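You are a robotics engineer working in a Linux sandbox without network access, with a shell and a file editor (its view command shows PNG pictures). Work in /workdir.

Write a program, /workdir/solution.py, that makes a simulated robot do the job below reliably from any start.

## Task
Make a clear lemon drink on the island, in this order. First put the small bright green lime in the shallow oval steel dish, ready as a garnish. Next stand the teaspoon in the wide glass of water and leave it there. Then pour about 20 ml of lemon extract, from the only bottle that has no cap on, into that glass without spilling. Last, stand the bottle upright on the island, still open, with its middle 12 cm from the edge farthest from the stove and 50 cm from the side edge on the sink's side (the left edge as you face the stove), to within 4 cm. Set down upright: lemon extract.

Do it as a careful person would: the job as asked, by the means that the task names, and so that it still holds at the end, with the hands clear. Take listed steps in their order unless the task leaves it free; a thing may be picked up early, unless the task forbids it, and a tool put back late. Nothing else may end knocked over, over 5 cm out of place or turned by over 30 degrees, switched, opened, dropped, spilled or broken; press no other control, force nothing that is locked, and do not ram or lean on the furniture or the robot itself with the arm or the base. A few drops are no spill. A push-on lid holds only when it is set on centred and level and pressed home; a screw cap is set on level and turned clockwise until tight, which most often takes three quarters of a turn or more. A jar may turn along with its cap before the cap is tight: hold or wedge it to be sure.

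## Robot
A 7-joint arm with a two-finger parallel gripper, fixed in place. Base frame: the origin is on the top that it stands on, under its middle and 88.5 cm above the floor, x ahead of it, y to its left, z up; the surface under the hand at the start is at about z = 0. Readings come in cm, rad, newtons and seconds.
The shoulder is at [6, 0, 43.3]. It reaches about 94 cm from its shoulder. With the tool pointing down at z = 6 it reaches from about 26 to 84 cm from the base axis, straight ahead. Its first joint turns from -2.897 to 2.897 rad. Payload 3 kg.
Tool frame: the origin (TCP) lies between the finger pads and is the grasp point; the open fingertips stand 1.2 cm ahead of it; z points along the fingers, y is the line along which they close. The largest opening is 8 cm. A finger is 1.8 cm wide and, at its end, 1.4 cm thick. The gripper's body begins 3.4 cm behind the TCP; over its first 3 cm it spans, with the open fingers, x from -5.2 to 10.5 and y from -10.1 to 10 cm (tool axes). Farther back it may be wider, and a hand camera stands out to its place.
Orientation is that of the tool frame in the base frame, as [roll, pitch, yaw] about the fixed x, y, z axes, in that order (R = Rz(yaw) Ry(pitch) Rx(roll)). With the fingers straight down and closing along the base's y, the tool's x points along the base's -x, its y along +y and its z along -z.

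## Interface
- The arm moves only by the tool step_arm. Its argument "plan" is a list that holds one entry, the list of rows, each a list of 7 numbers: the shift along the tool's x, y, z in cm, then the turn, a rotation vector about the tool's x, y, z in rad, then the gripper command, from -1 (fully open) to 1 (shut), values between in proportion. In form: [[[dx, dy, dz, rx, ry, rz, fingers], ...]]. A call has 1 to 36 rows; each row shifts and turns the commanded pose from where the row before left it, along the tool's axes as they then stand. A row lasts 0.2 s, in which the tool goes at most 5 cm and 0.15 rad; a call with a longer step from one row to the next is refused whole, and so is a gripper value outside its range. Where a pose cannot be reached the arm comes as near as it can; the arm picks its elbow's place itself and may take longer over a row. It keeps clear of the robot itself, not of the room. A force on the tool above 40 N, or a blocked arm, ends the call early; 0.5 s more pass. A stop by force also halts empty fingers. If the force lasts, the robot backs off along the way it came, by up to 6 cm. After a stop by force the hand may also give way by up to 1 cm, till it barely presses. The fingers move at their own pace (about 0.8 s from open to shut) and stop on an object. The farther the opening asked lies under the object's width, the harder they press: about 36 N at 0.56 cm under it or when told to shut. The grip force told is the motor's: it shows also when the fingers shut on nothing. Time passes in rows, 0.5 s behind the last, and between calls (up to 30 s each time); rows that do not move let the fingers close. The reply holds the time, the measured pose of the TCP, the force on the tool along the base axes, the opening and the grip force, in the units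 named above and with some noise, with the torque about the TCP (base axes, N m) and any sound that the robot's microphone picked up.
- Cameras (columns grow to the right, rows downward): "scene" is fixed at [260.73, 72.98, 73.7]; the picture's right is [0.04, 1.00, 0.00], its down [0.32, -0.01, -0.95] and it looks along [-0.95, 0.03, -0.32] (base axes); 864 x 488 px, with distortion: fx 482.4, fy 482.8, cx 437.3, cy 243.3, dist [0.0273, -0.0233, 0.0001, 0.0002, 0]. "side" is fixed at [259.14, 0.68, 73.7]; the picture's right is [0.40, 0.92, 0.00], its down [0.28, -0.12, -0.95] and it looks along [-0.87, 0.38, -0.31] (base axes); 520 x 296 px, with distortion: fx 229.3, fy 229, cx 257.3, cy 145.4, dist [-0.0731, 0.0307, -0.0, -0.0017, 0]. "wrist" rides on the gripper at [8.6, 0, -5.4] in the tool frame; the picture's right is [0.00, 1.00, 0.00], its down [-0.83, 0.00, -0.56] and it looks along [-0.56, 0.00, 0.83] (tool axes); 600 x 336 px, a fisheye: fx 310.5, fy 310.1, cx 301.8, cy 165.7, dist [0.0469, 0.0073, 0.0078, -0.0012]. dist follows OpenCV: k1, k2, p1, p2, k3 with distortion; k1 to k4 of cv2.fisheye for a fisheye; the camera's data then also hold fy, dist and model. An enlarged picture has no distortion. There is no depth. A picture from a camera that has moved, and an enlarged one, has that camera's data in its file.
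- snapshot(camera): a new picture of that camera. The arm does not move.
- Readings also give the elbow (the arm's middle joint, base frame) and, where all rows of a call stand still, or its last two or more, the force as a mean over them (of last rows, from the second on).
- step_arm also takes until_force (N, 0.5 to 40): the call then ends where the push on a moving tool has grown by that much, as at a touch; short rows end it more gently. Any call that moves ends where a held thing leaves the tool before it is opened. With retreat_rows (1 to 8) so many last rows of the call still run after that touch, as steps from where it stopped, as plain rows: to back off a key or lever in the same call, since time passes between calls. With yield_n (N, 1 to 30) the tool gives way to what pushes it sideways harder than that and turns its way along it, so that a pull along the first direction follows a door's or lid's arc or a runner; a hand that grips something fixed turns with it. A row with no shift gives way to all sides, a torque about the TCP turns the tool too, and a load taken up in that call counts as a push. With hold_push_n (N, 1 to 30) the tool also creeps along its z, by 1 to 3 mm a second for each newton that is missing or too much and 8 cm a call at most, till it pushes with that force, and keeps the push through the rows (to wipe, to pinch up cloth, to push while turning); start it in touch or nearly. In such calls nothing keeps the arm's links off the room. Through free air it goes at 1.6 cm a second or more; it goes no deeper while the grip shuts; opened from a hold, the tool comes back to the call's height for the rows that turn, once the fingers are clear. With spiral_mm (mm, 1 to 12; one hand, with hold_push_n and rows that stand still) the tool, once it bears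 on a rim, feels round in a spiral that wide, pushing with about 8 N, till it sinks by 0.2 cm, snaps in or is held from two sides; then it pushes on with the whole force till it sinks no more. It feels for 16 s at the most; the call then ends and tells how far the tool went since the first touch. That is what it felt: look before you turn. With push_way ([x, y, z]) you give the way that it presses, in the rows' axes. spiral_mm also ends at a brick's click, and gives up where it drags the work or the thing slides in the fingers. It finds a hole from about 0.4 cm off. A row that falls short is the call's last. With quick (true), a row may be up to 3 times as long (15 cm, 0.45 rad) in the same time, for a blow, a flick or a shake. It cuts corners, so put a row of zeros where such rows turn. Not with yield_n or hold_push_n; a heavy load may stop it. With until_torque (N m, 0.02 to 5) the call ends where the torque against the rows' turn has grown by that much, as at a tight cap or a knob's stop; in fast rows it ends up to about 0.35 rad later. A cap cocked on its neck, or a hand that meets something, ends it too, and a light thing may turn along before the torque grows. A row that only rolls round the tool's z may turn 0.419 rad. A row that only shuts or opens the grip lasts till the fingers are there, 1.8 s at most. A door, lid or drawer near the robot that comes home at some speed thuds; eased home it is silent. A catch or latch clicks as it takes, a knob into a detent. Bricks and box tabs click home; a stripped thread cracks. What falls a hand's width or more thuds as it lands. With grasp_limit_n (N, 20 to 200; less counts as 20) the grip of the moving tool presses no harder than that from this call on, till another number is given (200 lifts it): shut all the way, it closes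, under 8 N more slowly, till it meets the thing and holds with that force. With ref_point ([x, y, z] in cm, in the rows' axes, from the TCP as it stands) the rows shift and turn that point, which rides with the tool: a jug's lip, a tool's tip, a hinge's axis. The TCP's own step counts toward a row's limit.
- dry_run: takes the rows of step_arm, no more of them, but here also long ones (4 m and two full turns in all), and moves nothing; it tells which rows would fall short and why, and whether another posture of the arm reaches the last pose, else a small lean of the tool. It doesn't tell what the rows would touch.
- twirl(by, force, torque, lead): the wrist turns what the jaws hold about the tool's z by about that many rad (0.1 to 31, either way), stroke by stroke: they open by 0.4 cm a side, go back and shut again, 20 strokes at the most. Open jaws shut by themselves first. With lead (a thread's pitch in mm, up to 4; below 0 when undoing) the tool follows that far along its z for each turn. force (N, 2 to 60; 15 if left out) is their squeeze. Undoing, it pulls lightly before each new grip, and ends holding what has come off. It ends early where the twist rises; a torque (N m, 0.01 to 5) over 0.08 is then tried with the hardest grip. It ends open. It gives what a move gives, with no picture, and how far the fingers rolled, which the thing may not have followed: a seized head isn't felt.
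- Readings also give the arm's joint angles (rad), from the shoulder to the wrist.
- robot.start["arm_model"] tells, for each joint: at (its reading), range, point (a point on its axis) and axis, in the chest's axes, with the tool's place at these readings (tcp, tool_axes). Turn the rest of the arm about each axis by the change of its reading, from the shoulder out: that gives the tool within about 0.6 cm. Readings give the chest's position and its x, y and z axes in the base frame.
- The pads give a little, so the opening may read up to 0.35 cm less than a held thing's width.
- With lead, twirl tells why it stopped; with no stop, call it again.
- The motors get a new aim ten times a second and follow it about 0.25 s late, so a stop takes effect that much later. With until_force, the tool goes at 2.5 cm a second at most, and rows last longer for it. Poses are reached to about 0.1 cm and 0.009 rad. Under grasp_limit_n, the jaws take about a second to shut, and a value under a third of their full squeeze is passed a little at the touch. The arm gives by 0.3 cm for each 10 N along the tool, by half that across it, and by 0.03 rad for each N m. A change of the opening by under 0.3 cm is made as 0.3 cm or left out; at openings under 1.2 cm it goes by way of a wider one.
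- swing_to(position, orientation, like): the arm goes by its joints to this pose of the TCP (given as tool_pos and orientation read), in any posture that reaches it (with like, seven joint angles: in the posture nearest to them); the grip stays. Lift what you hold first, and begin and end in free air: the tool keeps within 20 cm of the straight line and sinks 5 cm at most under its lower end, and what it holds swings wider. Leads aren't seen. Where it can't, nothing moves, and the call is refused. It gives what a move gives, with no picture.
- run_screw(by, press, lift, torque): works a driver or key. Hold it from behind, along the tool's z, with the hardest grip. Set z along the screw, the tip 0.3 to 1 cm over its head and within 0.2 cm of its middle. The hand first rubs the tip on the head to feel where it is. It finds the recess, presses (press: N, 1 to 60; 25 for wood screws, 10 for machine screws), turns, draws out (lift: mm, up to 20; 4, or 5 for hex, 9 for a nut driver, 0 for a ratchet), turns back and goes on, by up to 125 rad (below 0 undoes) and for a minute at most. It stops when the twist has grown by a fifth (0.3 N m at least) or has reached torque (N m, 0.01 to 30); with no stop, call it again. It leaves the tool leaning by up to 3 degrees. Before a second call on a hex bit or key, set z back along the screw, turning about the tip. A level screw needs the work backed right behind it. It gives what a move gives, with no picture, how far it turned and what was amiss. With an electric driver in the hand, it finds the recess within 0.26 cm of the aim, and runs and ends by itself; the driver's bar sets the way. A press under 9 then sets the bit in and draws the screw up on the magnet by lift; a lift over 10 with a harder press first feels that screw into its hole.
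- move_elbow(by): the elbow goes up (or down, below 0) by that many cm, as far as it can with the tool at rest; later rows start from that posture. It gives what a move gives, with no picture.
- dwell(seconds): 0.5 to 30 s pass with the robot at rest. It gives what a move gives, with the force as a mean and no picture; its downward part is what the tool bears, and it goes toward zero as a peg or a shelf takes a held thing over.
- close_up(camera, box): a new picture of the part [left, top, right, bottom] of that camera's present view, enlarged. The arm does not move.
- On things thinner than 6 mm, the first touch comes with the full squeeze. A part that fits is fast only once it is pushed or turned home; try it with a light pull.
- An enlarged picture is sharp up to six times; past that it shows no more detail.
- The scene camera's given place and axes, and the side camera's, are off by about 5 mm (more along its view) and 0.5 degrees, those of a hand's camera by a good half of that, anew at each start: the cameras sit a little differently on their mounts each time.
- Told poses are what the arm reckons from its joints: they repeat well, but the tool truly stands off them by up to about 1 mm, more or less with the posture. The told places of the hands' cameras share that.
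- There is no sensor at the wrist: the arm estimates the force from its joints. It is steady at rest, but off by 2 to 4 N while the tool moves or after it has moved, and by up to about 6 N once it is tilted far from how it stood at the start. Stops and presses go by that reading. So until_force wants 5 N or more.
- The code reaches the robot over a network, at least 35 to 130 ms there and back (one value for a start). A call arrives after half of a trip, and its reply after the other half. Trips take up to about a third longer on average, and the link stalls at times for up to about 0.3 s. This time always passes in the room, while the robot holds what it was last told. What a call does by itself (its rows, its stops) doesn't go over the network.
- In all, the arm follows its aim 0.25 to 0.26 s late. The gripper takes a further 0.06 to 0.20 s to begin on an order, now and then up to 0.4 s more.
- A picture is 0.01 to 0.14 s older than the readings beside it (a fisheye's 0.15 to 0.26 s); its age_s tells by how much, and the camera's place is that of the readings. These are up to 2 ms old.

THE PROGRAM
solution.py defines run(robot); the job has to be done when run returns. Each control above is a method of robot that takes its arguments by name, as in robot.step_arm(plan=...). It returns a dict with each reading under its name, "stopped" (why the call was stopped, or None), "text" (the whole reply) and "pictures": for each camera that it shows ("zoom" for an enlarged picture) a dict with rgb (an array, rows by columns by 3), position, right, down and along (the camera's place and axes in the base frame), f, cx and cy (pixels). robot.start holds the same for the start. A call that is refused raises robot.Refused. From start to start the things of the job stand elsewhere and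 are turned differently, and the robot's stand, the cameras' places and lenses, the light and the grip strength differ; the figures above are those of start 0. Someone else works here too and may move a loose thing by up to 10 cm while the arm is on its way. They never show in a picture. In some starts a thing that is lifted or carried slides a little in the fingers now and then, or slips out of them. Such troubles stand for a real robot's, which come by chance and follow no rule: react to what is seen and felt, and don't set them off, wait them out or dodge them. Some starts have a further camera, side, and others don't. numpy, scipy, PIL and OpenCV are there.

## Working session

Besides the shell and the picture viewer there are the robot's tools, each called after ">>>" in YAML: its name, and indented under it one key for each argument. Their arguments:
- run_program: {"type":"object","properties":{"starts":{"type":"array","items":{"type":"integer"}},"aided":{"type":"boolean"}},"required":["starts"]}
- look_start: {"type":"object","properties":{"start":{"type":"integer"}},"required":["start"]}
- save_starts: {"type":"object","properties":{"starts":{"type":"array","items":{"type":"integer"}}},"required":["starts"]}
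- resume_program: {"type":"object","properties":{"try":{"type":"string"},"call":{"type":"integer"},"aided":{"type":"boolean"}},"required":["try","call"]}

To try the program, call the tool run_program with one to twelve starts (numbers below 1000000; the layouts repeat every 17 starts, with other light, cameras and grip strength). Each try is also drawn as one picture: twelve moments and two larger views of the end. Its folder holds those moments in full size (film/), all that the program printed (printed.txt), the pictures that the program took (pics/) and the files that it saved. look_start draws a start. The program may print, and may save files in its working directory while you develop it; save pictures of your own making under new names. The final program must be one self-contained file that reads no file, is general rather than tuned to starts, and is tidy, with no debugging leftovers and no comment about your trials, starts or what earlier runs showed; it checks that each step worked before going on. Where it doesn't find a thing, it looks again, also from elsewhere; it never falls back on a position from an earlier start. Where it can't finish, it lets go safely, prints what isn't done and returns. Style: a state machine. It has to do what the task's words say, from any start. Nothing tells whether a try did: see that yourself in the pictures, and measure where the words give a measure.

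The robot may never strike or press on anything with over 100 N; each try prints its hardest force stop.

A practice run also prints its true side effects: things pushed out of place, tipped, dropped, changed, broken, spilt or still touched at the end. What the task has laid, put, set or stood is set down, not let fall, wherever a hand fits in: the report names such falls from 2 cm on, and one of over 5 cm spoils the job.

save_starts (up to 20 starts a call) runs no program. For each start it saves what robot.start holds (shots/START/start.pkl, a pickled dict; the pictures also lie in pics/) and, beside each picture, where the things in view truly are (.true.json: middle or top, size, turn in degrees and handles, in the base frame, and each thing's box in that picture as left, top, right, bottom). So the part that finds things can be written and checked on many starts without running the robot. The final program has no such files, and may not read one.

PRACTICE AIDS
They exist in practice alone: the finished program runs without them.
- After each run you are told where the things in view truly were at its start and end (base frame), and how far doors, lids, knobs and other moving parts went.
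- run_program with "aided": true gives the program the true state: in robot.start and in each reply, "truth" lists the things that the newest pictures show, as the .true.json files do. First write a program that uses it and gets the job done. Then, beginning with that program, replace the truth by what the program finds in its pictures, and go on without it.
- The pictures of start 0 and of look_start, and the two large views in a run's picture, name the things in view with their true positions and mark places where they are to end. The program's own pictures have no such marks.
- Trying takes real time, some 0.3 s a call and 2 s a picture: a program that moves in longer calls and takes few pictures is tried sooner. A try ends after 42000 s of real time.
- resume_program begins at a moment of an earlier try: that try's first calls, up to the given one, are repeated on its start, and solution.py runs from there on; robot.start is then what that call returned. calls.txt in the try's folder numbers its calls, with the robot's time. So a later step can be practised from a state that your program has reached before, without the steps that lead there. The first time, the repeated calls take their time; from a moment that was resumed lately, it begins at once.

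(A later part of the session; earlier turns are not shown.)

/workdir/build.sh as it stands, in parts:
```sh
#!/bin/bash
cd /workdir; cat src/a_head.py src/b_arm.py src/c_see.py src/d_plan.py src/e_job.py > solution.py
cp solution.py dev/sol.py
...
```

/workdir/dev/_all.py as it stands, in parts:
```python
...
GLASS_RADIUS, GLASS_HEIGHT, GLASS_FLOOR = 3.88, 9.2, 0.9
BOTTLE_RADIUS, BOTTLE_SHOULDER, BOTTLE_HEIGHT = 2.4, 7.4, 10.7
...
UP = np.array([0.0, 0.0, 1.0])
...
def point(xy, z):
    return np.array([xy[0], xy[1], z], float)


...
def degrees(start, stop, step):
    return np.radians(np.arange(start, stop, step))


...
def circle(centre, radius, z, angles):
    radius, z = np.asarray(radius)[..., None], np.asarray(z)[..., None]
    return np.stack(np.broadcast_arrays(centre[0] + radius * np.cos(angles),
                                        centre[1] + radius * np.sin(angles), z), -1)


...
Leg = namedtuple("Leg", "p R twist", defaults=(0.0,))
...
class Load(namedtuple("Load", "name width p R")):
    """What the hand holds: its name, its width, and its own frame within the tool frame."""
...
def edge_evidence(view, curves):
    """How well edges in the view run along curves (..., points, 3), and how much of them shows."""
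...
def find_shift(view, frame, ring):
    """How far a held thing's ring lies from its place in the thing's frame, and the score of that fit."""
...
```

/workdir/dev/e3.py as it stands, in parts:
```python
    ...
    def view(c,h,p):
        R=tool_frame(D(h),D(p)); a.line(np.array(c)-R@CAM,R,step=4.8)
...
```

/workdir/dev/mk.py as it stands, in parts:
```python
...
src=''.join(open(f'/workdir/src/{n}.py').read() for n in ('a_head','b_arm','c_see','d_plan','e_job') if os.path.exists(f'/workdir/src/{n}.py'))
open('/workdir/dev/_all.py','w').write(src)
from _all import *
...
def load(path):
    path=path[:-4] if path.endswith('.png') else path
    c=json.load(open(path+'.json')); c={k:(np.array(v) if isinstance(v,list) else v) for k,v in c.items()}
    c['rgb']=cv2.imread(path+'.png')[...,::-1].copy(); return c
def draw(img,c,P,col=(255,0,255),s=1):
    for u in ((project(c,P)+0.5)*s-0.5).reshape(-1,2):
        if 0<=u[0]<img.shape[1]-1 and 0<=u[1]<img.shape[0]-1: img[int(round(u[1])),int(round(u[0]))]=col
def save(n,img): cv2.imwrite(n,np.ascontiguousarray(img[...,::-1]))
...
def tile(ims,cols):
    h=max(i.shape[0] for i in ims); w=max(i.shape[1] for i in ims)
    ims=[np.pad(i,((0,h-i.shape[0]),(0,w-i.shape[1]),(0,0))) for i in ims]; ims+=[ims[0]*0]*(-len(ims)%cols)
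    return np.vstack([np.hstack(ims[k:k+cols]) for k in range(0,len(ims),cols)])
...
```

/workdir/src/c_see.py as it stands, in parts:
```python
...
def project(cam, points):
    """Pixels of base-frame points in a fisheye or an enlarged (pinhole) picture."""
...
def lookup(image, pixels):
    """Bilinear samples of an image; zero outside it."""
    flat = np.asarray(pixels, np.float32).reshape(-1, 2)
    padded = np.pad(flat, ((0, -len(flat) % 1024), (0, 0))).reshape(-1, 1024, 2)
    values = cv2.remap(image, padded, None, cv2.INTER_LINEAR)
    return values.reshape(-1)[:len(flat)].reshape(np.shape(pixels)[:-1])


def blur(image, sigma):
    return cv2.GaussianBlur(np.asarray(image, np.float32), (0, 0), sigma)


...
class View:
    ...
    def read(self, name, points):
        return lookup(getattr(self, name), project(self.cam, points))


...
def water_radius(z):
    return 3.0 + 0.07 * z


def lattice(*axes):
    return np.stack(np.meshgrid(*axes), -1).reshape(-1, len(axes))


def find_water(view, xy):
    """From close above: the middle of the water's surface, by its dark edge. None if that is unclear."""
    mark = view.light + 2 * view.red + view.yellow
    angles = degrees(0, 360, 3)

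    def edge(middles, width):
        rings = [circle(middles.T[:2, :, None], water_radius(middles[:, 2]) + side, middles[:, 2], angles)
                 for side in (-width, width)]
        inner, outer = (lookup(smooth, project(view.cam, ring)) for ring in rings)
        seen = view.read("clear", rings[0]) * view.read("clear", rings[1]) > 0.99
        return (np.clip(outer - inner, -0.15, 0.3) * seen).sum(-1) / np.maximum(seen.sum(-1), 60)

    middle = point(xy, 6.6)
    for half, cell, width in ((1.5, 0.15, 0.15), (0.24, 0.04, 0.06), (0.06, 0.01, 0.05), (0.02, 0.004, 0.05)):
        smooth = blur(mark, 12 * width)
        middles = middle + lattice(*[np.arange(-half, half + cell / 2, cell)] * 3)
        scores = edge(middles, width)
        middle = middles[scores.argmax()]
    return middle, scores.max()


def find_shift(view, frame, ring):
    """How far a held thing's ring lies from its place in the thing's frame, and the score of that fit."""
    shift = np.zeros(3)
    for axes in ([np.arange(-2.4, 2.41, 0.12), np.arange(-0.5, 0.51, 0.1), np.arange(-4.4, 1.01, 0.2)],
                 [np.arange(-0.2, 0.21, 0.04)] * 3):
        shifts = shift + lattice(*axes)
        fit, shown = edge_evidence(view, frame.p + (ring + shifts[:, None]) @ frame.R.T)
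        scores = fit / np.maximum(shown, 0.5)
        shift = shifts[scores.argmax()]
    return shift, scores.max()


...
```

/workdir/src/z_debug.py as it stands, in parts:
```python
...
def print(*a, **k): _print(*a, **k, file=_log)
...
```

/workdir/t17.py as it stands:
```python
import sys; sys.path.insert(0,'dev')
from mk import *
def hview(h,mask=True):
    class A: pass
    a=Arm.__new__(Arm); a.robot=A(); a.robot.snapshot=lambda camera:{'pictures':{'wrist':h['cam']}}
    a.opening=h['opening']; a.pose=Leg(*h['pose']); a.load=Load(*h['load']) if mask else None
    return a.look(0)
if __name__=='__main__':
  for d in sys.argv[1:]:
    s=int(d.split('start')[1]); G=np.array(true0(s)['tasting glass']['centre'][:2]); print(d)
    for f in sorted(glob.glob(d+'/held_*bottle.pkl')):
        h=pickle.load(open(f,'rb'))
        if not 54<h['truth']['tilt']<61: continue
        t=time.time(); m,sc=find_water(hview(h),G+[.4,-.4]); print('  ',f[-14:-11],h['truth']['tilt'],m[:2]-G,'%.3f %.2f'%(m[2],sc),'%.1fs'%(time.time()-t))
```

View /workdir/v/m.png

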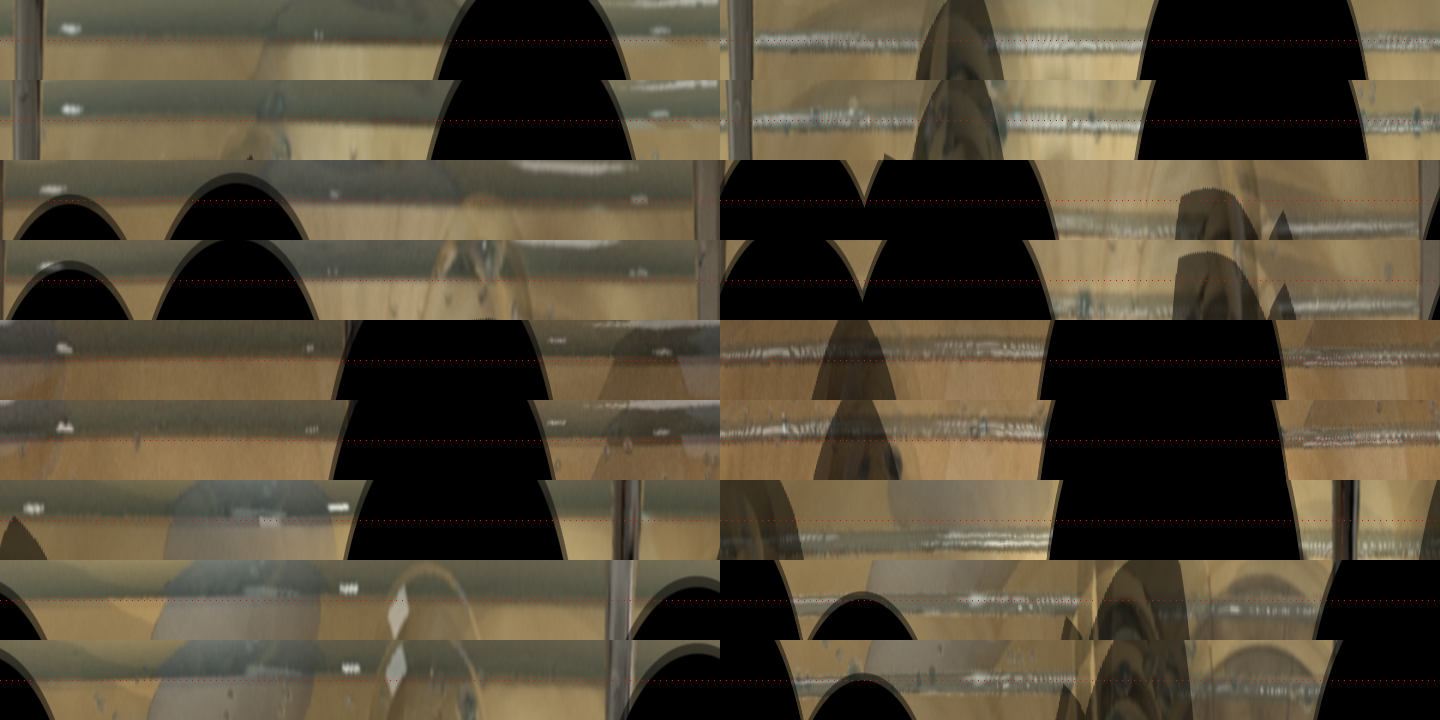

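```bash
cd /workdir && python3 - <<'E'
s=open('src/c_see.py').read()
a=s.index('def find_water'); b=s.index('def find_shift')
s=s[:a]+'''def hue_across(view, middles, radii, profile, sigma):
    """How well the hue across level circles follows a profile of (offset, weight)."""
    hue = blur(2 * view.red + view.yellow, sigma)
    total, seen = 0, True
    for offset, weight in profile:
        ring = circle(middles.T[:2, :, None], radii + offset, middles[:, 2], degrees(0, 360, 2))
        pixels = project(view.cam, ring)
        total, seen = total + weight * lookup(hue, pixels), seen & (lookup(view.clear, pixels) > 0.99)
    return (np.clip(total, -0.1, 0.4) * seen).sum(-1) / np.maximum(seen.sum(-1), 90)


def find_water(view, xy, error=0.0):
    """From close above: the middle of the water's surface, if heights seem too great by the error."""
    middle = point(xy, 6.7 + error)
    for half, cell, width in ((1.5, 0.15, 0.14), (0.24, 0.04, 0.05), (0.06, 0.01, 0.04), (0.016, 0.004, 0.04)):
        middles = middle + lattice(*[np.arange(-half, half + cell / 2, cell)] * 3)
        scores = hue_across(view, middles, water_radius(middles[:, 2] - error), ((-width, -1), (width, 1)), 25 * width)
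        middle = middles[scores.argmax()]
    return middle - error * UP, scores.max()


def height_error(view, xy):
    """By how much the glass's rim seems higher than it is."""
    errors = np.arange(-1.2, 1.2, 0.01)
    middles = point(xy, GLASS_HEIGHT - 0.1) + errors[:, None] * UP
    profile = ((-0.17, 0.5), (-0.06, -0.5), (0.06, -0.5), (0.17, 0.5))
    scores = hue_across(view, middles, np.array(GLASS_RADIUS - 0.115), profile, 1.5)
    return errors[scores.argmax()], scores.max()


'''+s[b:]
open('src/c_see.py','w').write(s)
s=open('t17.py').read()
s=s.replace("m,sc=find_water(hview(h),G+[.4,-.4]); print(","v=hview(h); m,sc=find_water(v,G+[.4,-.4]); e,es=height_error(v,m); m2,_=find_water(v,m,e); print(").replace("'%.1fs'%(time.time()-t)","'err %.2f %.2f level %.3f'%(e,es,m2[2])").replace("54<h['truth']['tilt']<61","54<h['truth']['tilt']<58")
open('t17.py','w').write(s)
E
python3 t17.py runs/010_start{0,1,10,13}
```

```text
runs/010_start0
   148 56 [-0.13  0.02] 6.348 0.17 err 0.04 0.25 level 6.314
   150 56 [-0.12  0.01] 6.350 0.17 err 0.04 0.25 level 6.318
   212 56 [-0.13  0.01] 6.898 0.17 err 0.05 0.26 level 6.850
   214 56 [-0.13  0.  ] 6.902 0.17 err 0.05 0.26 level 6.864
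   216 56 [-0.13  0.  ] 6.906 0.17 err 0.04 0.26 level 6.874
runs/010_start1
   251 56 [0.27 0.42] 6.844 0.17 err 0.64 0.13 level 6.314
   253 56 [0.27 0.42] 6.848 0.17 err 0.63 0.13 level 6.326
   270 56 [0.26 0.42] 6.834 0.18 err 0.60 0.13 level 6.336
   272 56 [0.26 0.42] 6.830 0.18 err 0.60 0.13 level 6.342
   289 56 [0.25 0.4 ] 6.832 0.17 err 0.61 0.13 level 6.338
   291 56 [0.25 0.41] 6.840 0.17 err 0.62 0.13 level 6.326
   370 56 [0.27 0.43] 6.826 0.17 err 0.60 0.14 level 6.330
   372 56 [0.27 0.43] 6.826 0.17 err 0.60 0.14 level 6.338
   457 56 [0.29 0.41] 7.744 0.17 err 0.61 0.14 level 7.226
   459 56 [0.29 0.41] 7.742 0.16 err 0.61 0.14 level 7.234
   538 56 [0.28 0.41] 7.744 0.17 err 0.63 0.13 level 7.214
   540 56 [0.28 0.41] 7.744 0.17 err 0.63 0.13 level 7.210
   619 56 [0.28 0.42] 7.722 0.17 err 0.61 0.13 level 7.212
   621 56 [0.28 0.43] 7.722 0.17 err 0.61 0.13 level 7.208
   700 56 [0.26 0.42] 7.764 0.18 err 0.64 0.17 level 7.216
   702 56 [0.26 0.42] 7.760 0.18 err 0.61 0.17 level 7.250
   790 56 [0.25 0.42] 7.984 0.18 err 0.62 0.18 level 7.456
   792 56 [0.25 0.42] 7.990 0.18 err 0.62 0.18 level 7.462
   794 56 [0.25 0.42] 7.990 0.18 err 0.62 0.19 level 7.462
runs/010_start10
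   191 56 [-0.34  0.2 ] 6.136 0.18 err -0.23 0.26 level 6.326
   193 56 [-0.34  0.2 ] 6.142 0.18 err -0.23 0.26 level 6.334
   268 56 [-0.34  0.2 ] 6.750 0.18 err -0.23 0.26 level 6.944
   270 56 [-0.34  0.21] 6.748 0.18 err -0.23 0.26 level 6.944
   272 56 [-0.33  0.21] 6.756 0.18 err -0.24 0.26 level 6.952
runs/010_start13
   147 56 [ 0.14 -0.16] 6.828 0.15 err 0.58 0.21 level 6.358
   149 56 [ 0.13 -0.16] 6.826 0.15 err 0.58 0.20 level 6.356
   181 56 [ 0.17 -0.19] 6.810 0.15 err 0.57 0.20 level 6.342
   183 56 [ 0.17 -0.18] 6.826 0.15 err 0.57 0.20 level 6.352
   210 56 [ 0.16 -0.2 ] 6.834 0.15 err 0.57 0.20 level 6.368
   212 56 [ 0.16 -0.2 ] 6.838 0.15 err 0.58 0.21 level 6.376
   299 56 [0.19 0.37] 6.436 0.15 err 0.13 0.20 level 6.334
   301 56 [0.18 0.37] 6.436 0.15 err 0.13 0.21 level 6.330
   371 57 [0.16 0.37] 6.874 0.15 err 0.13 0.20 level 6.766
   373 57 [0.15 0.37] 6.860 0.15 err 0.12 0.20 level 6.760
   375 57 [0.15 0.38] 6.860 0.15 err 0.12 0.20 level 6.764
```

```bash
cd /workdir
cat > t19.py <<'E'
from t17 import *
import _all
name=sys.argv[1]; A=degrees(0,360,6)
RING={'bottle':circle((0,0),BOTTLE_RADIUS-0.03,BOTTLE_SHOULDER,A),
      'spoon':np.column_stack([4.75+2.25*np.cos(A),1.42*np.sin(A),1.15-0.2*np.cos(A)])}[name]
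ims=[];F=[f for d in sys.argv[2:] for f in sorted(glob.glob(d+f'/held_*{name}.pkl'))]
F=F[::max(1,len(F)//36)]
for f in F:
    h=pickle.load(open(f,'rb')); v=hview(h,False); L=Load(*h['load']); p,R=h['pose']; fr=Leg(p+R@L.p,R@L.R)
    t=time.time(); sh,sc=find_shift(v,fr,RING); e=(np.array(h['truth']['centre'])-fr.p)@fr.R-[0,0,{'spoon':0.7,'bottle':5.35}[name]]
    print(f[14:-11].replace('held_',''),h['truth']['tilt'],sh,'%.2f'%sc,'true',e)
    im=h['cam']['rgb'].copy(); draw(im,h['cam'],fr.p+(RING+sh)@fr.R.T); ims.append(im[120:,170:430] if name=='bottle' else im[:200,190:410])
save('v/m.png',tile(ims[::2][:21],7))
E
python3 t19.py bottle runs/010_start{0,1,10,13}
```

```text
0/133 0 [ 0.48  0.04 -4.6 ] 0.79 true [ 0.02 -0.03  0.09]
0/155 59 [ 2.   -0.   -4.12] 0.59 true [ 0.24  0.09 -0.01]
0/173 71 [ 0.56  0.54 -1.84] 0.51 true [0.21 0.01 0.05]
0/190 80 [ 1.96 -0.   -4.36] 0.51 true [0.18 0.05 0.02]
0/209 88 [ 2.16  0.3  -4.52] 0.49 true [0.22 0.1  0.02]
0/229 2 [ 0.72 -0.1  -0.76] 0.59 true [ 0.47 -0.03 -0.41]
1/251 56 [ 2.4  -0.16 -3.36] 0.58 true [ 0.5  -0.   -0.37]
1/272 56 [ 2.36 -0.16 -3.36] 0.57 true [ 0.44 -0.02 -0.4 ]
1/294 1 [ 0.24 -0.16 -4.52] 0.58 true [ 0.4   0.05 -0.37]
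1/370 56 [ 2.04 -0.1  -3.76] 0.59 true [0.27 0.02 0.01]
1/387 65 [ 2.   -0.4  -3.32] 0.55 true [ 0.28  0.01 -0.08]
1/405 77 [ 2.04 -0.16 -3.84] 0.51 true [ 0.29  0.01 -0.07]
1/422 86 [ 2.08 -0.3  -3.64] 0.46 true [ 0.25 -0.02 -0.05]
1/440 96 [ 1.88 -0.1   0.44] 0.52 true [ 0.27 -0.04 -0.01]
1/459 56 [ 2.28 -0.1  -3.8 ] 0.55 true [0.33 0.07 0.  ]
1/535 0 [ 2.52 -0.24 -3.8 ] 0.54 true [ 0.39  0.03 -0.03]
1/610 1 [ 0.32 -0.14 -0.28] 0.56 true [ 0.37  0.03 -0.02]
1/631 0 [ 2.28 -0.3   0.76] 0.59 true [0.29 0.02 0.03]
1/705 59 [ 0.48 -0.   -2.68] 0.56 true [ 0.36  0.08 -2.17]
1/722 68 [ 0.56 -0.26 -3.48] 0.50 true [ 0.32  0.06 -2.24]
1/740 80 [ 0.44 -0.4  -2.48] 0.56 true [ 0.29  0.04 -2.19]
1/757 89 [ 0.36 -0.   -2.36] 0.55 true [ 0.32  0.01 -2.26]
1/775 101 [ 0.56 -0.1  -2.8 ] 0.58 true [ 0.34 -0.01 -2.2 ]
1/792 56 [ 0.84  0.02 -3.4 ] 0.52 true [ 0.4   0.05 -2.18]
10/179 0 [ 0.24 -0.34 -4.6 ] 0.56 true [-0.16 -0.08 -0.05]
10/198 60 [ 1.8  -0.44 -4.32] 0.59 true [-0.14 -0.01 -0.11]
10/216 71 [ 1.88 -0.42 -4.48] 0.60 true [-0.13 -0.03 -0.01]
10/233 80 [ 1.84 -0.46 -4.52] 0.54 true [-0.12 -0.05 -0.1 ]
10/251 92 [ 0.6  -0.44 -1.08] 0.50 true [-0.18  0.02 -0.06]
10/270 56 [ 0.52 -0.5  -4.28] 0.56 true [-0.2  -0.02 -0.14]
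13/140 0 [ 0.32  0.4  -1.76] 0.52 true [0.21 0.01 0.  ]
13/159 62 [ 2.16  0.46 -3.84] 0.56 true [ 0.24 -0.01  0.04]
13/181 56 [ 2.08  0.3  -3.32] 0.53 true [0.18 0.   0.01]
13/201 0 [ 0.48  0.4  -4.6 ] 0.55 true [ 0.24  0.01 -0.01]
13/220 0 [0.28 0.44 0.  ] 0.65 true [0.3  0.01 0.05]
13/296 0 [ 0.48  0.34 -4.6 ] 0.65 true [0.04 0.02 0.03]
13/314 65 [ 2.04  0.5  -4.36] 0.57 true [-0.02 -0.02  0.04]
13/331 73 [ 2.    0.62 -4.48] 0.60 true [ 0.01  0.05 -0.02]
13/349 83 [ 1.96  0.62 -4.2 ] 0.47 true [ 0.1  -0.    0.01]
13/368 88 [ 2.08  0.4  -3.8 ] 0.49 true [0.11 0.02 0.02]
13/388 0 [-0.08  0.54 -4.6 ] 0.53 true [ 0.1  -0.06  0.02]
```

View /workdir/v/m.png

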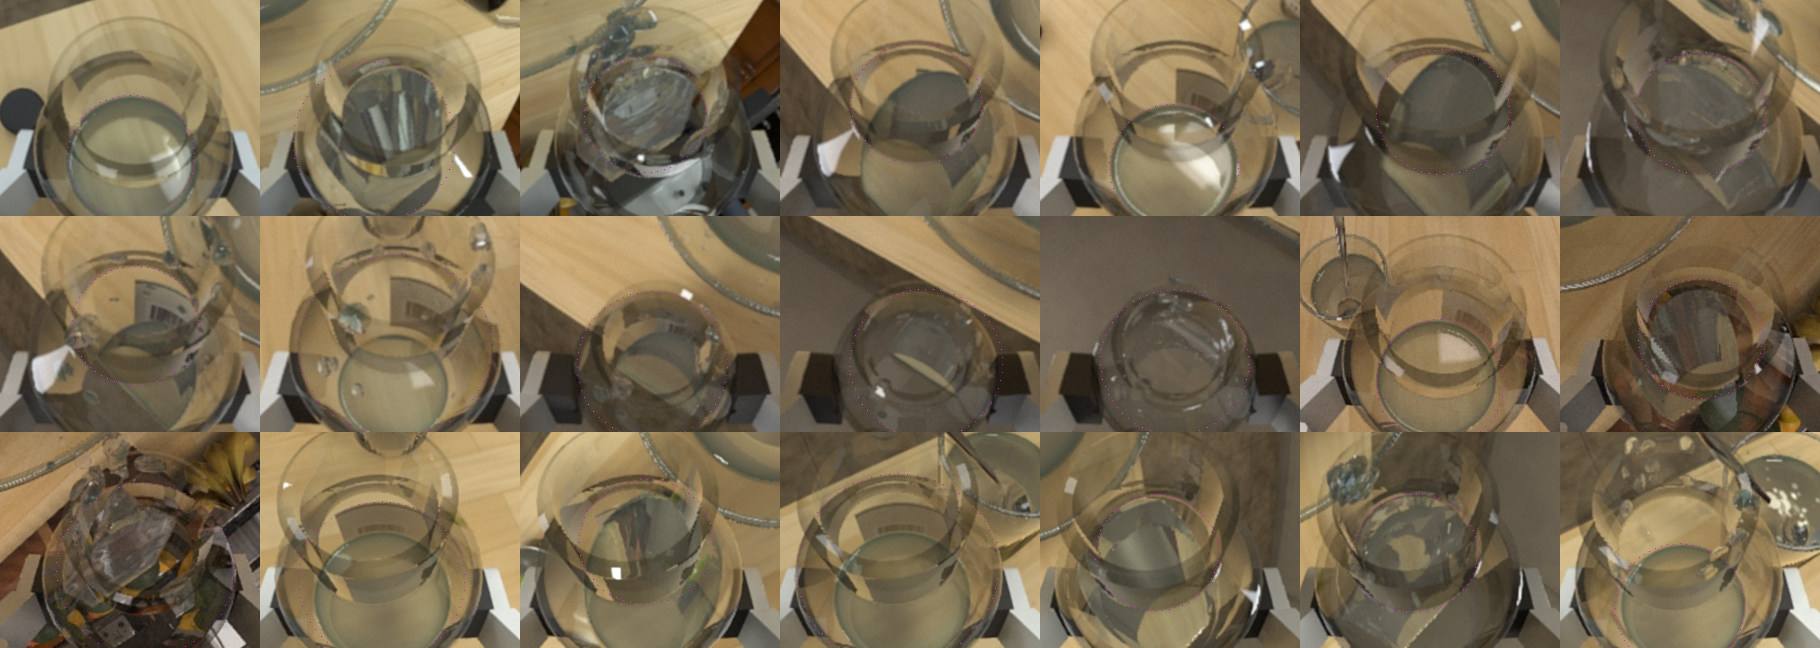

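```bash
cd /workdir && cat > t20.py <<'E'
from t17 import *
import _all
name=sys.argv[1]; A=degrees(0,360,10); mode=sys.argv[2]
RINGS={'bottle':[circle((0,0),r,z,A) for r,z in ((2.38,7.3),(1.15,9.05),(1.13,10.65))],
      'spoon':[np.column_stack([4.75+2.25*np.cos(A),1.42*np.sin(A),1.15-0.2*np.cos(A)])]}[name]
def signed(view,P):
    px=project(view.cam,P); al=np.gradient(px,axis=-2); n=al[...,::-1]*[1,-1]; n/=np.linalg.norm(n,axis=-1,keepdims=True)
    n*=np.sign((n*(px-px.mean(-2,keepdims=True))).sum((-1,-2),keepdims=True))
    L=blur(view.light,1.5); seen=lookup(view.clear,px)
    return (np.tanh((lookup(L,px+3*n)-lookup(L,px-3*n))/0.08)*seen).mean(-1),seen.mean(-1)
def find_shift(view, frame, rings):
    shift = np.zeros(3)
    for axes in ([np.arange(-1.0, 1.51, 0.07), np.arange(-0.7, 0.71, 0.07), np.arange(-4.4, 1.01, 0.2)],
                 [np.arange(-0.16, 0.17, 0.04)] * 3):
        shifts = shift + lattice(*axes); scores=0
        for ring in rings:
            fit, shown = (signed if mode=='s' else edge_evidence)(view, frame.p + (ring + shifts[:, None]) @ frame.R.T)
            scores = scores+fit / np.maximum(shown, 0.5)/len(rings)
        shift = shifts[scores.argmax()]
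    return shift, scores.max()
ims=[];F=[f for d in sys.argv[3:] for f in sorted(glob.glob(d+f'/held_*{name}.pkl'))]
F=[f for f in F if name=='spoon' or pickle.load(open(f,'rb'))['truth']['tilt']<60]
F=F[::max(1,len(F)//22)]
for f in F:
    h=pickle.load(open(f,'rb')); v=hview(h,False); L=Load(*h['load']); p,R=h['pose']; fr=Leg(p+R@L.p,R@L.R)
    t=time.time(); sh,sc=find_shift(v,fr,RINGS); e=(np.array(h['truth']['centre'])-fr.p)@fr.R-[0,0,{'spoon':0.7,'bottle':5.35}[name]]
    print(f[14:-11].replace('held_',''),h['truth']['tilt'],sh,'%.2f'%sc,'true',e)
    im=h['cam']['rgb'].copy(); draw(im,h['cam'],fr.p+(np.concatenate(RINGS)+sh)@fr.R.T,(255,0,0)); ims.append(im[100:,170:430] if name=='bottle' else im[:200,190:410])
save('v/m.png',tile([cv2.resize(i,None,fx=1.5,fy=1.5,interpolation=0) for i in ims[::2][:12]],4))
E
python3 t20.py bottle u runs/010_start{0,1,10,13} > a.txt & python3 t20.py bottle s runs/010_start{0,1,10,13} > b.txt; wait; paste <(sed 's/true.*//' a.txt) <(sed 's/^[^[]*//' b.txt)
```

```text
0/133 0 [ 0.26  0.   -3.96] 0.54 	[ 0.37 -0.03 -0.2 ] 0.46 true [ 0.02 -0.03  0.09]
0/153 59 [ 0.65  0.   -1.32] 0.49 	[ 0.47 -0.07 -1.08] 0.49 true [ 0.25  0.08 -0.02]
0/223 0 [-0.37  0.   -2.76] 0.48 	[ 0.4  -0.03  0.04] 0.56 true [ 0.33 -0.05  0.02]
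1/242 0 [-0.09 -0.11  0.64] 0.49 	[-0.06 -0.11  0.68] 0.55 true [0.26 0.03 0.04]
1/261 1 [ 0.12 -0.14  0.28] 0.48 	[ 0.13 -0.18  0.36] 0.56 true [ 0.39 -0.   -0.38]
1/280 1 [ 0.15 -0.14  0.32] 0.49 	[ 0.16 -0.14  0.36] 0.55 true [ 0.47  0.01 -0.4 ]
1/298 1 [ 0.09 -0.1   0.2 ] 0.52 	[ 0.05 -0.1   0.36] 0.61 true [ 0.38  0.06 -0.39]
1/370 56 [ 0.19 -0.07  0.4 ] 0.41 	[-0.19 -0.17  0.96] 0.45 true [0.27 0.02 0.01]
1/462 0 [-0.93 -0.1  -2.68] 0.40 	[ 0.   -0.21  0.84] 0.58 true [0.38 0.02 0.07]
1/535 0 [-1.   -0.21 -2.76] 0.40 	[ 0.01 -0.28  0.88] 0.62 true [ 0.39  0.03 -0.03]
1/605 0 [-0.06 -0.18  0.76] 0.44 	[-0.02 -0.14  0.8 ] 0.54 true [0.31 0.04 0.09]
1/624 0 [-0.96 -0.1  -2.84] 0.42 	[-0.07 -0.25  0.84] 0.58 true [ 0.29  0.02 -0.06]
1/697 0 [ 0.37 -0.07 -2.12] 0.42 	[ 0.23 -0.17 -1.6 ] 0.40 true [ 0.39 -0.05 -2.26]
1/792 56 [ 0.33 -0.07 -2.68] 0.42 	[ 1.2  -0.42 -3.4 ] 0.55 true [ 0.4   0.05 -2.18]
10/176 0 [ 0.58 -0.45 -4.28] 0.37 	[-0.29  0.28  0.96] 0.42 true [-0.01 -0.08 -0.05]
10/193 56 [ 0.57 -0.28 -0.64] 0.40 	[ 1.2   0.52 -3.16] 0.47 true [-0.17 -0.01 -0.05]
10/282 1 [ 0.29 -0.17 -0.12] 0.46 	[-0.23 -0.14 -0.04] 0.48 true [-0.16 -0.06 -0.01]
13/149 56 [-0.01  0.42  0.28] 0.46 	[ 1.13 -0.14 -3.32] 0.40 true [ 0.18  0.02 -0.01]
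13/178 0 [0.02 0.38 0.32] 0.41 	[0.05 0.28 0.44] 0.47 true [ 0.24 -0.04 -0.01]
13/201 0 [ 0.51  0.49 -0.88] 0.44 	[0.09 0.42 0.32] 0.64 true [ 0.24  0.01 -0.01]
13/217 59 [ 0.44  0.49 -0.84] 0.46 	[ 1.41  0.07 -3.72] 0.41 true [ 0.24 -0.05 -0.03]
13/290 0 [-0.09  0.28  0.4 ] 0.47 	[-0.06  0.24  0.52] 0.52 true [ 0.07 -0.02 -0.01]
13/306 59 [-0.16  0.32  0.44] 0.41 	[ 0.33  0.6  -4.56] 0.32 true [ 0.05  0.01 -0.03]
13/385 1 [-0.16  0.39  0.36] 0.41 	[-0.2   0.35  0.44] 0.53 true [ 0.08 -0.01  0.05]
```

```bash
cd /workdir && cat > t21.py <<'E'
from t17 import *
# mean picture in the tool frame per start: background averages out
ims=[]
for s,lo,hi in ((0,133,230),(10,171,290),(13,133,221),(1,356,462),(1,686,800),(13,285,390)):
    H=[pickle.load(open(f,'rb')) for f in sorted(glob.glob(f'runs/010_start{s}/held_*bottle.pkl')) if lo<=int(f[-14:-11])<=hi]
    acc=0
    for h in H:
        L=np.log(blur(h['cam']['rgb'][...,1],1.0)+4); gy,gx=np.gradient(L); e=(gx+1j*gy)**2; acc=acc+e/(abs(e)+0.015**2)
    im=np.clip(abs(acc/len(H))*400,0,255).astype(np.uint8); im=cv2.resize(np.dstack([im]*3),None,fx=2,fy=2)
    h=H[len(H)//2]; L=Load(*h['load']); p,R=h['pose']; fr=Leg(p+R@L.p,R@L.R); e=(np.array(h['truth']['centre'])-fr.p)@fr.R-[0,0,5.35]
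    for r,z in ((2.38,7.3),(1.15,9.05),(1.13,10.65)): draw(im,h['cam'],fr.p+(circle((0,0),r,z,degrees(0,360,2))+e)@fr.R.T,(255,0,0),2)
    ims.append(im[170:,340:860])
save('v/m.png',tile(ims,3))
E
python3 t21.py
```

```text
(no output)
```

View /workdir/v/m.png

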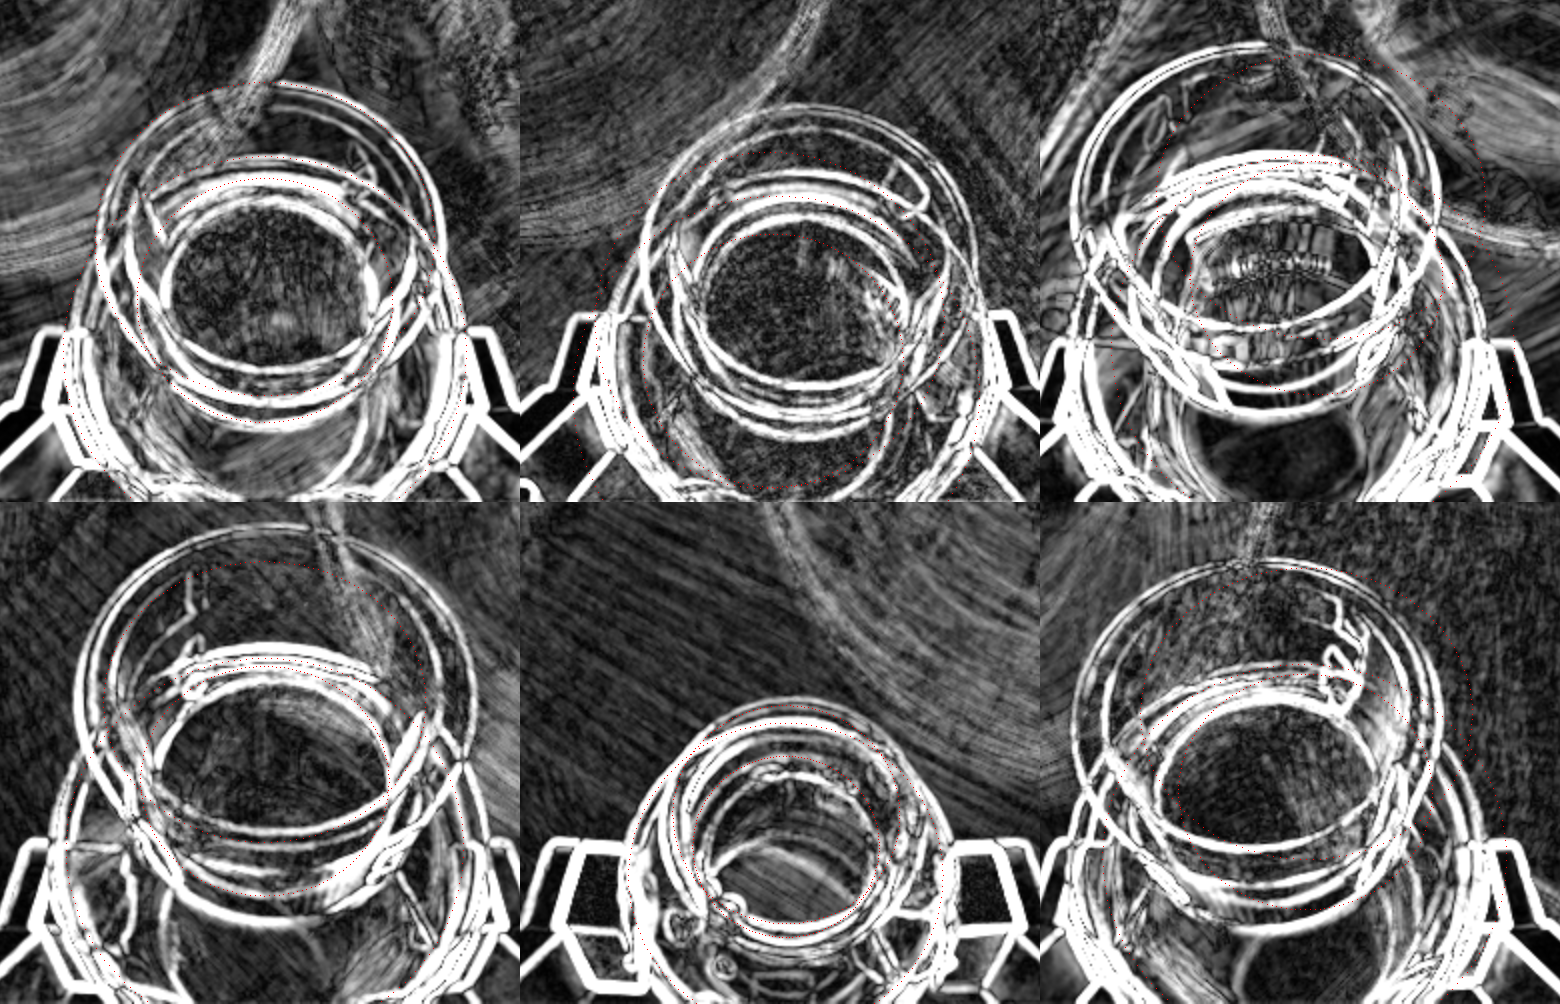

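```bash
cd /workdir && cat > t22.py <<'E'
from t17 import *
A=degrees(-100,101,8)
def signed(view,P):
    px=project(view.cam,P); al=np.gradient(px,axis=-2); n=al[...,::-1]*[1,-1]; n/=np.linalg.norm(n,axis=-1,keepdims=True)
    n*=np.sign((n*(px-px.mean(-2,keepdims=True))).sum((-1,-2),keepdims=True))
    L=blur(view.light,1.5); seen=lookup(view.clear,px)
    return (np.tanh((lookup(L,px+3*n)-lookup(L,px-3*n))/0.05)*seen).mean(-1)
for s,lo,hi in ((0,133,230),(10,171,290),(13,133,221),(1,237,300),(1,356,462),(1,686,800),(13,285,390)):
    H=[pickle.load(open(f,'rb')) for f in sorted(glob.glob(f'runs/010_start{s}/held_*bottle.pkl')) if lo<=int(f[-14:-11])<=hi]
    H=[h for h in H if h['truth']['tilt']<66][::2]; out=[]
    for h in H:
        v=hview(h,False); L=Load(*h['load']); p,R=h['pose']; fr=Leg(p+R@L.p,R@L.R)
        sh=lattice(np.arange(-.8,1.21,.05),np.arange(-.7,.71,.05),np.arange(-.8,1.21,.125))
        P=fr.p+(circle((0,0),1.14,10.7,A)+sh[:,None])@fr.R.T
        ok=project(v.cam,P[:,len(A)//2])[:,1]<float(sys.argv[1])
        a=signed(v,P)*ok; k=a.argmax(); out.append((a[k],sh[k,2],project(v.cam,P[k,len(A)//2])[1],h['truth']['tilt']))
    o=np.array(out); print(s,lo,'score',o[:,0],'\n      dz',o[:,1],'top',o[:,2].astype(int))
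E
python3 t22.py 400
```

```text
0 133 score [0.96 0.79 0.78 0.67 0.67 0.67 0.76 0.74 0.96 0.95] 
      dz [ 0.07 -0.18 -0.68  0.95 -0.05 -0.8  -0.8  -0.68 -0.18 -0.3 ] top [135 161 135  52 172 168 138 136 116 124]
10 171 score [0.95 0.87 0.94 0.77 0.74 0.73 0.75 0.8  0.81 0.92] 
      dz [-0.18 -0.05 -0.18 -0.05 -0.18 -0.3  -0.18 -0.18 -0.18 -0.18] top [136 136 137 137 137 138 136 138 137 136]
13 133 score [0.66 0.96 0.76 0.79 0.81 0.78 0.76 0.96 0.76 0.81 0.79 0.75 0.94 0.77 0.77 0.77] 
      dz [ 0.2   0.32  0.2   0.07 -0.68 -0.8  -0.68  0.32 -0.8  -0.8   0.2  -0.05  0.2   0.2  -0.68 -0.3 ] top [160 106 107 106 123 162 161 104 161 123 107 163 104 108 161 161]
1 237 score [0.8  0.85 0.74 0.77 0.78 0.7  0.74 0.87 0.74 0.72] 
      dz [ 0.2   0.57 -0.8  -0.43 -0.43 -0.8  -0.43 -0.8  -0.8  -0.3 ] top [152  95 191 157 157 190 158 106 191 157]
1 356 score [0.82 0.85 0.78 0.76 0.65 0.69 0.69 0.72] 
      dz [ 0.2   0.7  -0.8  -0.55 -0.43 -0.68  0.95  0.95] top [154  98 190 187 100 166  89  87]
1 686 score [0.57 0.62 0.62 0.62 0.64 0.65 0.61 0.61] 
      dz [-0.8  -0.8  -0.8  -0.8  -0.05  0.2  -0.8  -0.8 ] top [196 191 192 190 161 154 195 195]
13 285 score [0.67 0.82 0.62 0.67 0.69 0.76 0.75 0.79 0.66 0.61] 
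      dz [-0.68  0.32  0.57 -0.8  -0.55  0.07  0.07 -0.05  0.7  -0.18] top [163 112 108 183 144 113 113 112  48 136]
```

```bash
cd /workdir && cat > t23.py <<'E'
from t17 import *
A=degrees(0,360,12)
ax=[np.arange(-.8,1.21,.05),np.arange(-.6,.61,.05),np.arange(-3.2,1.11,.15)]
sh=np.stack(np.meshgrid(*ax,indexing='ij'),-1)
R6=[(1.15,10.7),(0.93,10.7),(1.15,9.05),(0.93,9.0),(2.4,7.35),(2.2,7.3),(2.4,5.85)]
def both(view,P):
    px=project(view.cam,P); al=np.roll(px,-1,-2)-np.roll(px,1,-2); n=al[...,::-1]*[1,-1]; n/=np.linalg.norm(n,axis=-1,keepdims=True)
    n*=np.sign((n*(px-px.mean(-2,keepdims=True))).sum((-1,-2),keepdims=True))
    L=blur(view.light,1.3); seen=lookup(view.clear,px)
    s=(np.tanh((lookup(L,px+2.5*n)-lookup(L,px-2.5*n))/0.06)*seen).sum(-1)/np.maximum(seen.sum(-1),15)
    f,w=edge_evidence(view,P); return s,f/np.maximum(w,.5)
out=[]
G=((0,133,230),(10,171,290),(13,133,221),(1,237,300),(1,356,462),(1,686,800),(13,285,390))
for s,lo,hi in G[int(sys.argv[1])::2]:
    H=[pickle.load(open(f,'rb')) for f in sorted(glob.glob(f'runs/010_start{s}/held_*bottle.pkl')) if lo<=int(f[-14:-11])<=hi]
    H=[h for h in H if h['truth']['tilt']<66]; H=[H[k] for k in np.linspace(0,len(H)-1,7).astype(int)]
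    for h in H:
        v=hview(h,False); L=Load(*h['load']); p,R=h['pose']; fr=Leg(p+R@L.p,R@L.R)
        V=np.array([both(v,(fr.p+(circle((0,0),r,z,A)+sh[...,None,:])@fr.R.T).astype(np.float32)) for r,z in R6]).astype(np.float16)
        out.append((s,lo,h['truth']['tilt'],V))
pickle.dump(out,open(f'v/vol{sys.argv[1]}.pkl','wb'))
E
python3 t23.py 0 & python3 t23.py 1; wait
cat > t24.py <<'E'
import pickle,numpy as np
from scipy import ndimage
np.set_printoptions(precision=2,suppress=True,linewidth=170)
O=pickle.load(open('v/vol0.pkl','rb'))+pickle.load(open('v/vol1.pkl','rb')); z=np.arange(-3.2,1.11,.15)
def run(W,show=False):
    W=np.array(W,float); res={}
    for s,lo,t,V in O:
        V=(V.astype(np.float32)*W.T[:,:,None,None,None]).sum(1)
        m,n,b=V[0]+V[1],V[2]+V[3],V[4]+V[5]+V[6]
        S=np.max([m+np.roll(n,k,0)+np.roll(b,2*k,0) for k in (-2,-1,0,1,2)],0)/abs(W).sum(); pr=S.max((0,1))
        res.setdefault((s,lo),[]).append((z[pr.argmax()],pr[z>-.8].max()-pr[z<-1.1].max(),pr.max()))
    print(W.tolist()); 
    for k,r in res.items(): r=np.array(r); print('  ',k,r[:,0],r[:,1]) if show else print('  %.2f..%.2f'%(r[:,1].min(),r[:,1].max()),end='')
    print()
run([[0]*7,[1]*7]); run([[1,0,0,0,1,0,0],[1]*7]); run([[1,0,0,0,1,0,0],[1,1,0,0,1,0,0]]); run([[1,-1,0,0,1,0,0],[1,1,1,1,1,0,0]]);run([[2,0,0,0,2,0,0],[1,1,1,1,1,0,0]],True)
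E
python3 t24.py
```

```text
Traceback (most recent call last):
  File "/workdir/t23.py", line 1, in <module>
    from t17 import *
  File "/workdir/t17.py", line 2, in <module>
    from mk import *
  File "/workdir/dev/mk.py", line 7, in <module>
    D=math.radians
      ^^^^
NameError: name 'math' is not defined. Did you forget to import 'math'?
Traceback (most recent call last):
  File "/workdir/t24.py", line 4, in <module>
    O=pickle.load(open('v/vol0.pkl','rb'))+pickle.load(open('v/vol1.pkl','rb')); z=np.arange(-3.2,1.11,.15)
                                                       ~~~~^^^^^^^^^^^^^^^^^^^
FileNotFoundError: [Errno 2] No such file or directory: 'v/vol1.pkl'
```

```bash
cd /workdir && sed -i "s#^open('/workdir/dev/_all.py','w').write(src)#open(f'/tmp/_all{os.getpid()}','w').write(src); os.system(f'cmp -s /tmp/_all{os.getpid()} /workdir/dev/_all.py || cp /tmp/_all{os.getpid()} /workdir/dev/_t{os.getpid()} \&\& mv -f /workdir/dev/_t{os.getpid()} /workdir/dev/_all.py 2>/dev/null')#" dev/mk.py && python3 t23.py 1 && python3 t24.py
```

```text
[[0.0, 0.0, 0.0, 0.0, 0.0, 0.0, 0.0], [1.0, 1.0, 1.0, 1.0, 1.0, 1.0, 1.0]]
  -0.01..0.07  0.01..0.11  0.01..0.16  -0.02..0.10  -0.01..0.11  0.09..0.17  -0.11..-0.04
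[[1.0, 0.0, 0.0, 0.0, 1.0, 0.0, 0.0], [1.0, 1.0, 1.0, 1.0, 1.0, 1.0, 1.0]]
  -0.00..0.10  0.03..0.12  0.05..0.16  -0.04..0.10  -0.06..0.15  0.08..0.19  -0.12..-0.07
[[1.0, 0.0, 0.0, 0.0, 1.0, 0.0, 0.0], [1.0, 1.0, 0.0, 0.0, 1.0, 0.0, 0.0]]
  -0.08..0.00  -0.06..0.10  0.00..0.17  -0.16..0.16  -0.13..0.18  -0.04..0.16  -0.14..-0.08
[[1.0, -1.0, 0.0, 0.0, 1.0, 0.0, 0.0], [1.0, 1.0, 1.0, 1.0, 1.0, 0.0, 0.0]]
  -0.00..0.06  0.05..0.14  0.06..0.16  -0.02..0.17  -0.09..0.13  0.06..0.20  -0.15..-0.04
[[2.0, 0.0, 0.0, 0.0, 2.0, 0.0, 0.0], [1.0, 1.0, 1.0, 1.0, 1.0, 0.0, 0.0]]
   (0, 133) [-0.05 -0.05 -1.55 -0.8  -0.5  -0.5  -0.5 ] [ 0.07  0.01 -0.    0.03  0.08  0.03  0.03]
   (13, 133) [ 0.25  0.25 -0.2   0.25 -0.35  0.25  0.55] [0.16 0.12 0.05 0.06 0.07 0.02 0.03]
   (1, 356) [0.55 0.55 0.7  0.7  0.7  0.7  0.7 ] [0.17 0.13 0.09 0.09 0.08 0.09 0.14]
   (13, 285) [ 0.25 -2.    0.55  0.7  -2.75 -2.45  0.25] [ 0.2  -0.05  0.09  0.01 -0.04 -0.06  0.07]
   (10, 171) [-0.2 -0.2 -2.3 -2.3 -2.3 -2.6 -0.2] [ 0.19  0.12 -0.02 -0.05 -0.11 -0.03  0.19]
   (1, 237) [0.55 0.55 0.25 0.25 0.1  0.25 0.25] [0.23 0.14 0.09 0.09 0.06 0.09 0.22]
   (1, 686) [-2.45 -1.55 -1.85 -2.3  -2.3  -1.85 -1.85] [-0.11 -0.12 -0.12 -0.1  -0.08 -0.15 -0.08]
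```

```bash
cd /workdir
cat > t24b.py <<'E'
import pickle,numpy as np
np.set_printoptions(precision=2,suppress=True,linewidth=170)
O=pickle.load(open('v/vol0.pkl','rb'))+pickle.load(open('v/vol1.pkl','rb')); z=np.arange(-3.2,1.11,.15)
for W,ks in (([1]*7,(0,)),([1]*7,(-2,0,2)),([1,1,1,1,1,1,0],(0,)),([1,1,1,1,1,1,0],(-2,0,2)),([1,1,1,1,1,0,0],(-2,0,2))):
    r=[]
    for s,lo,t,V in O:
        if t>5: continue
        V=V[:,1].astype(np.float32)*np.array(W)[:,None,None,None]
        m,n,b=V[0]+V[1],V[2]+V[3],V[4]+V[5]+V[6]
        S=np.max([m+np.roll(n,k,0)+np.roll(b,2*k,0) for k in ks],0)/sum(W); pr=S.max((0,1)); r.append(pr[z>-.8].max()-pr[z<-1.1].max())
    print(np.sort(r))
E
python3 t24b.py; python3 t20.py spoon u runs/010_start{0,1,10,13} runs/009_start8
```

```text
[-0.13 -0.12 -0.11 -0.01  0.01  0.01  0.03  0.05  0.05  0.05  0.06  0.06  0.06  0.08  0.08  0.08  0.09  0.09  0.11  0.11  0.12  0.12  0.14  0.14  0.15  0.16  0.18  0.18]
[-0.11 -0.1  -0.08 -0.02 -0.01  0.    0.03  0.03  0.04  0.04  0.04  0.05  0.05  0.05  0.06  0.06  0.07  0.08  0.08  0.11  0.11  0.12  0.13  0.13  0.14  0.16  0.17  0.17]
[-0.13 -0.13 -0.12  0.01  0.01  0.02  0.05  0.06  0.07  0.07  0.07  0.08  0.08  0.09  0.09  0.1   0.11  0.12  0.14  0.14  0.15  0.16  0.16  0.18  0.18  0.19  0.2   0.22]
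[-0.11 -0.11 -0.09 -0.03 -0.01 -0.01 -0.    0.04  0.04  0.05  0.05  0.06  0.07  0.08  0.08  0.09  0.09  0.1   0.11  0.12  0.14  0.14  0.15  0.16  0.17  0.17  0.18  0.21]
[-0.12 -0.11 -0.1  -0.    0.01  0.03  0.04  0.05  0.05  0.05  0.06  0.07  0.07  0.08  0.09  0.1   0.1   0.11  0.12  0.12  0.13  0.15  0.16  0.16  0.17  0.17  0.19  0.2 ]
0/09 0 [ 0.05 -0.32 -0.16] 0.84 true [ 0.12 -0.04  0.06]
0/09 3 [ 0.02 -0.03 -0.8 ] 0.81 true [-0.01  0.07 -0.26]
0/09 3 [-0.02 -0.07 -0.8 ] 0.82 true [-0.02  0.05 -0.26]
0/10 50 [-0.2  -0.1  -0.88] 0.72 true [-0.15 -0.03 -0.3 ]
0/10 74 [-0.16  0.   -0.84] 0.74 true [-0.19  0.05 -0.33]
0/10 74 [1.46 0.   0.84] 0.41 true [-0.18  0.06 -0.37]
1/19 0 [-0.12 -0.17  0.28] 0.86 true [-0.11 -0.04  0.03]
1/20 3 [-0.12 -0.07 -0.72] 0.79 true [-0.19  0.05 -0.41]
1/20 3 [-0.16 -0.07 -0.6 ] 0.78 true [-0.18  0.04 -0.4 ]
1/20 76 [-0.16 -0.1  -0.64] 0.84 true [-0.13  0.01 -0.37]
1/21 76 [0.96 0.49 0.6 ] 0.35 true [-0.14  0.01 -0.31]
10/12 1 [ 0.4  -0.21 -0.48] 0.88 true [ 0.33  0.04 -0.  ]
10/13 26 [ 0.4  -0.21 -0.52] 0.85 true [ 0.3  -0.01  0.09]
10/13 26 [ 0.4  -0.21 -0.56] 0.86 true [ 0.31 -0.01  0.09]
10/13 27 [ 0.4  -0.03 -0.56] 0.85 true [ 0.49 -0.09 -0.01]
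10/14 70 [ 0.4  -0.07 -0.44] 0.75 true [0.55 0.08 0.04]
10/14 69 [0.82 0.21 0.24] 0.55 true [0.44 0.12 0.06]
13/09 3 [0.29 0.25 0.04] 0.85 true [ 0.25 -0.08  0.04]
13/09 26 [0.33 0.31 0.24] 0.65 true [0.27 0.02 0.  ]
13/09 26 [0.37 0.32 0.32] 0.62 true [0.28 0.   0.01]
13/10 66 [ 0.22  0.25 -0.04] 0.74 true [ 0.25 -0.   -0.03]
13/10 78 [0.26 0.25 0.08] 0.73 true [ 0.32  0.01 -0.01]
13/10 78 [0.54 0.56 0.44] 0.52 true [ 0.29 -0.04  0.03]
8/14 2 [ 0.09 -0.21  0.16] 0.80 true [-0.17  0.07 -0.02]
8/20 18 [ 0.54 -0.03 -0.32] 0.81 true [ 0.39  0.07 -0.01]
8/20 31 [ 0.61 -0.11 -0.56] 0.85 true [0.33 0.02 0.01]
8/20 31 [ 0.61 -0.07 -0.56] 0.86 true [0.34 0.05 0.01]
8/21 73 [ 0.26 -0.31 -2.76] 0.69 true [ 0.36 -0.    0.02]
```

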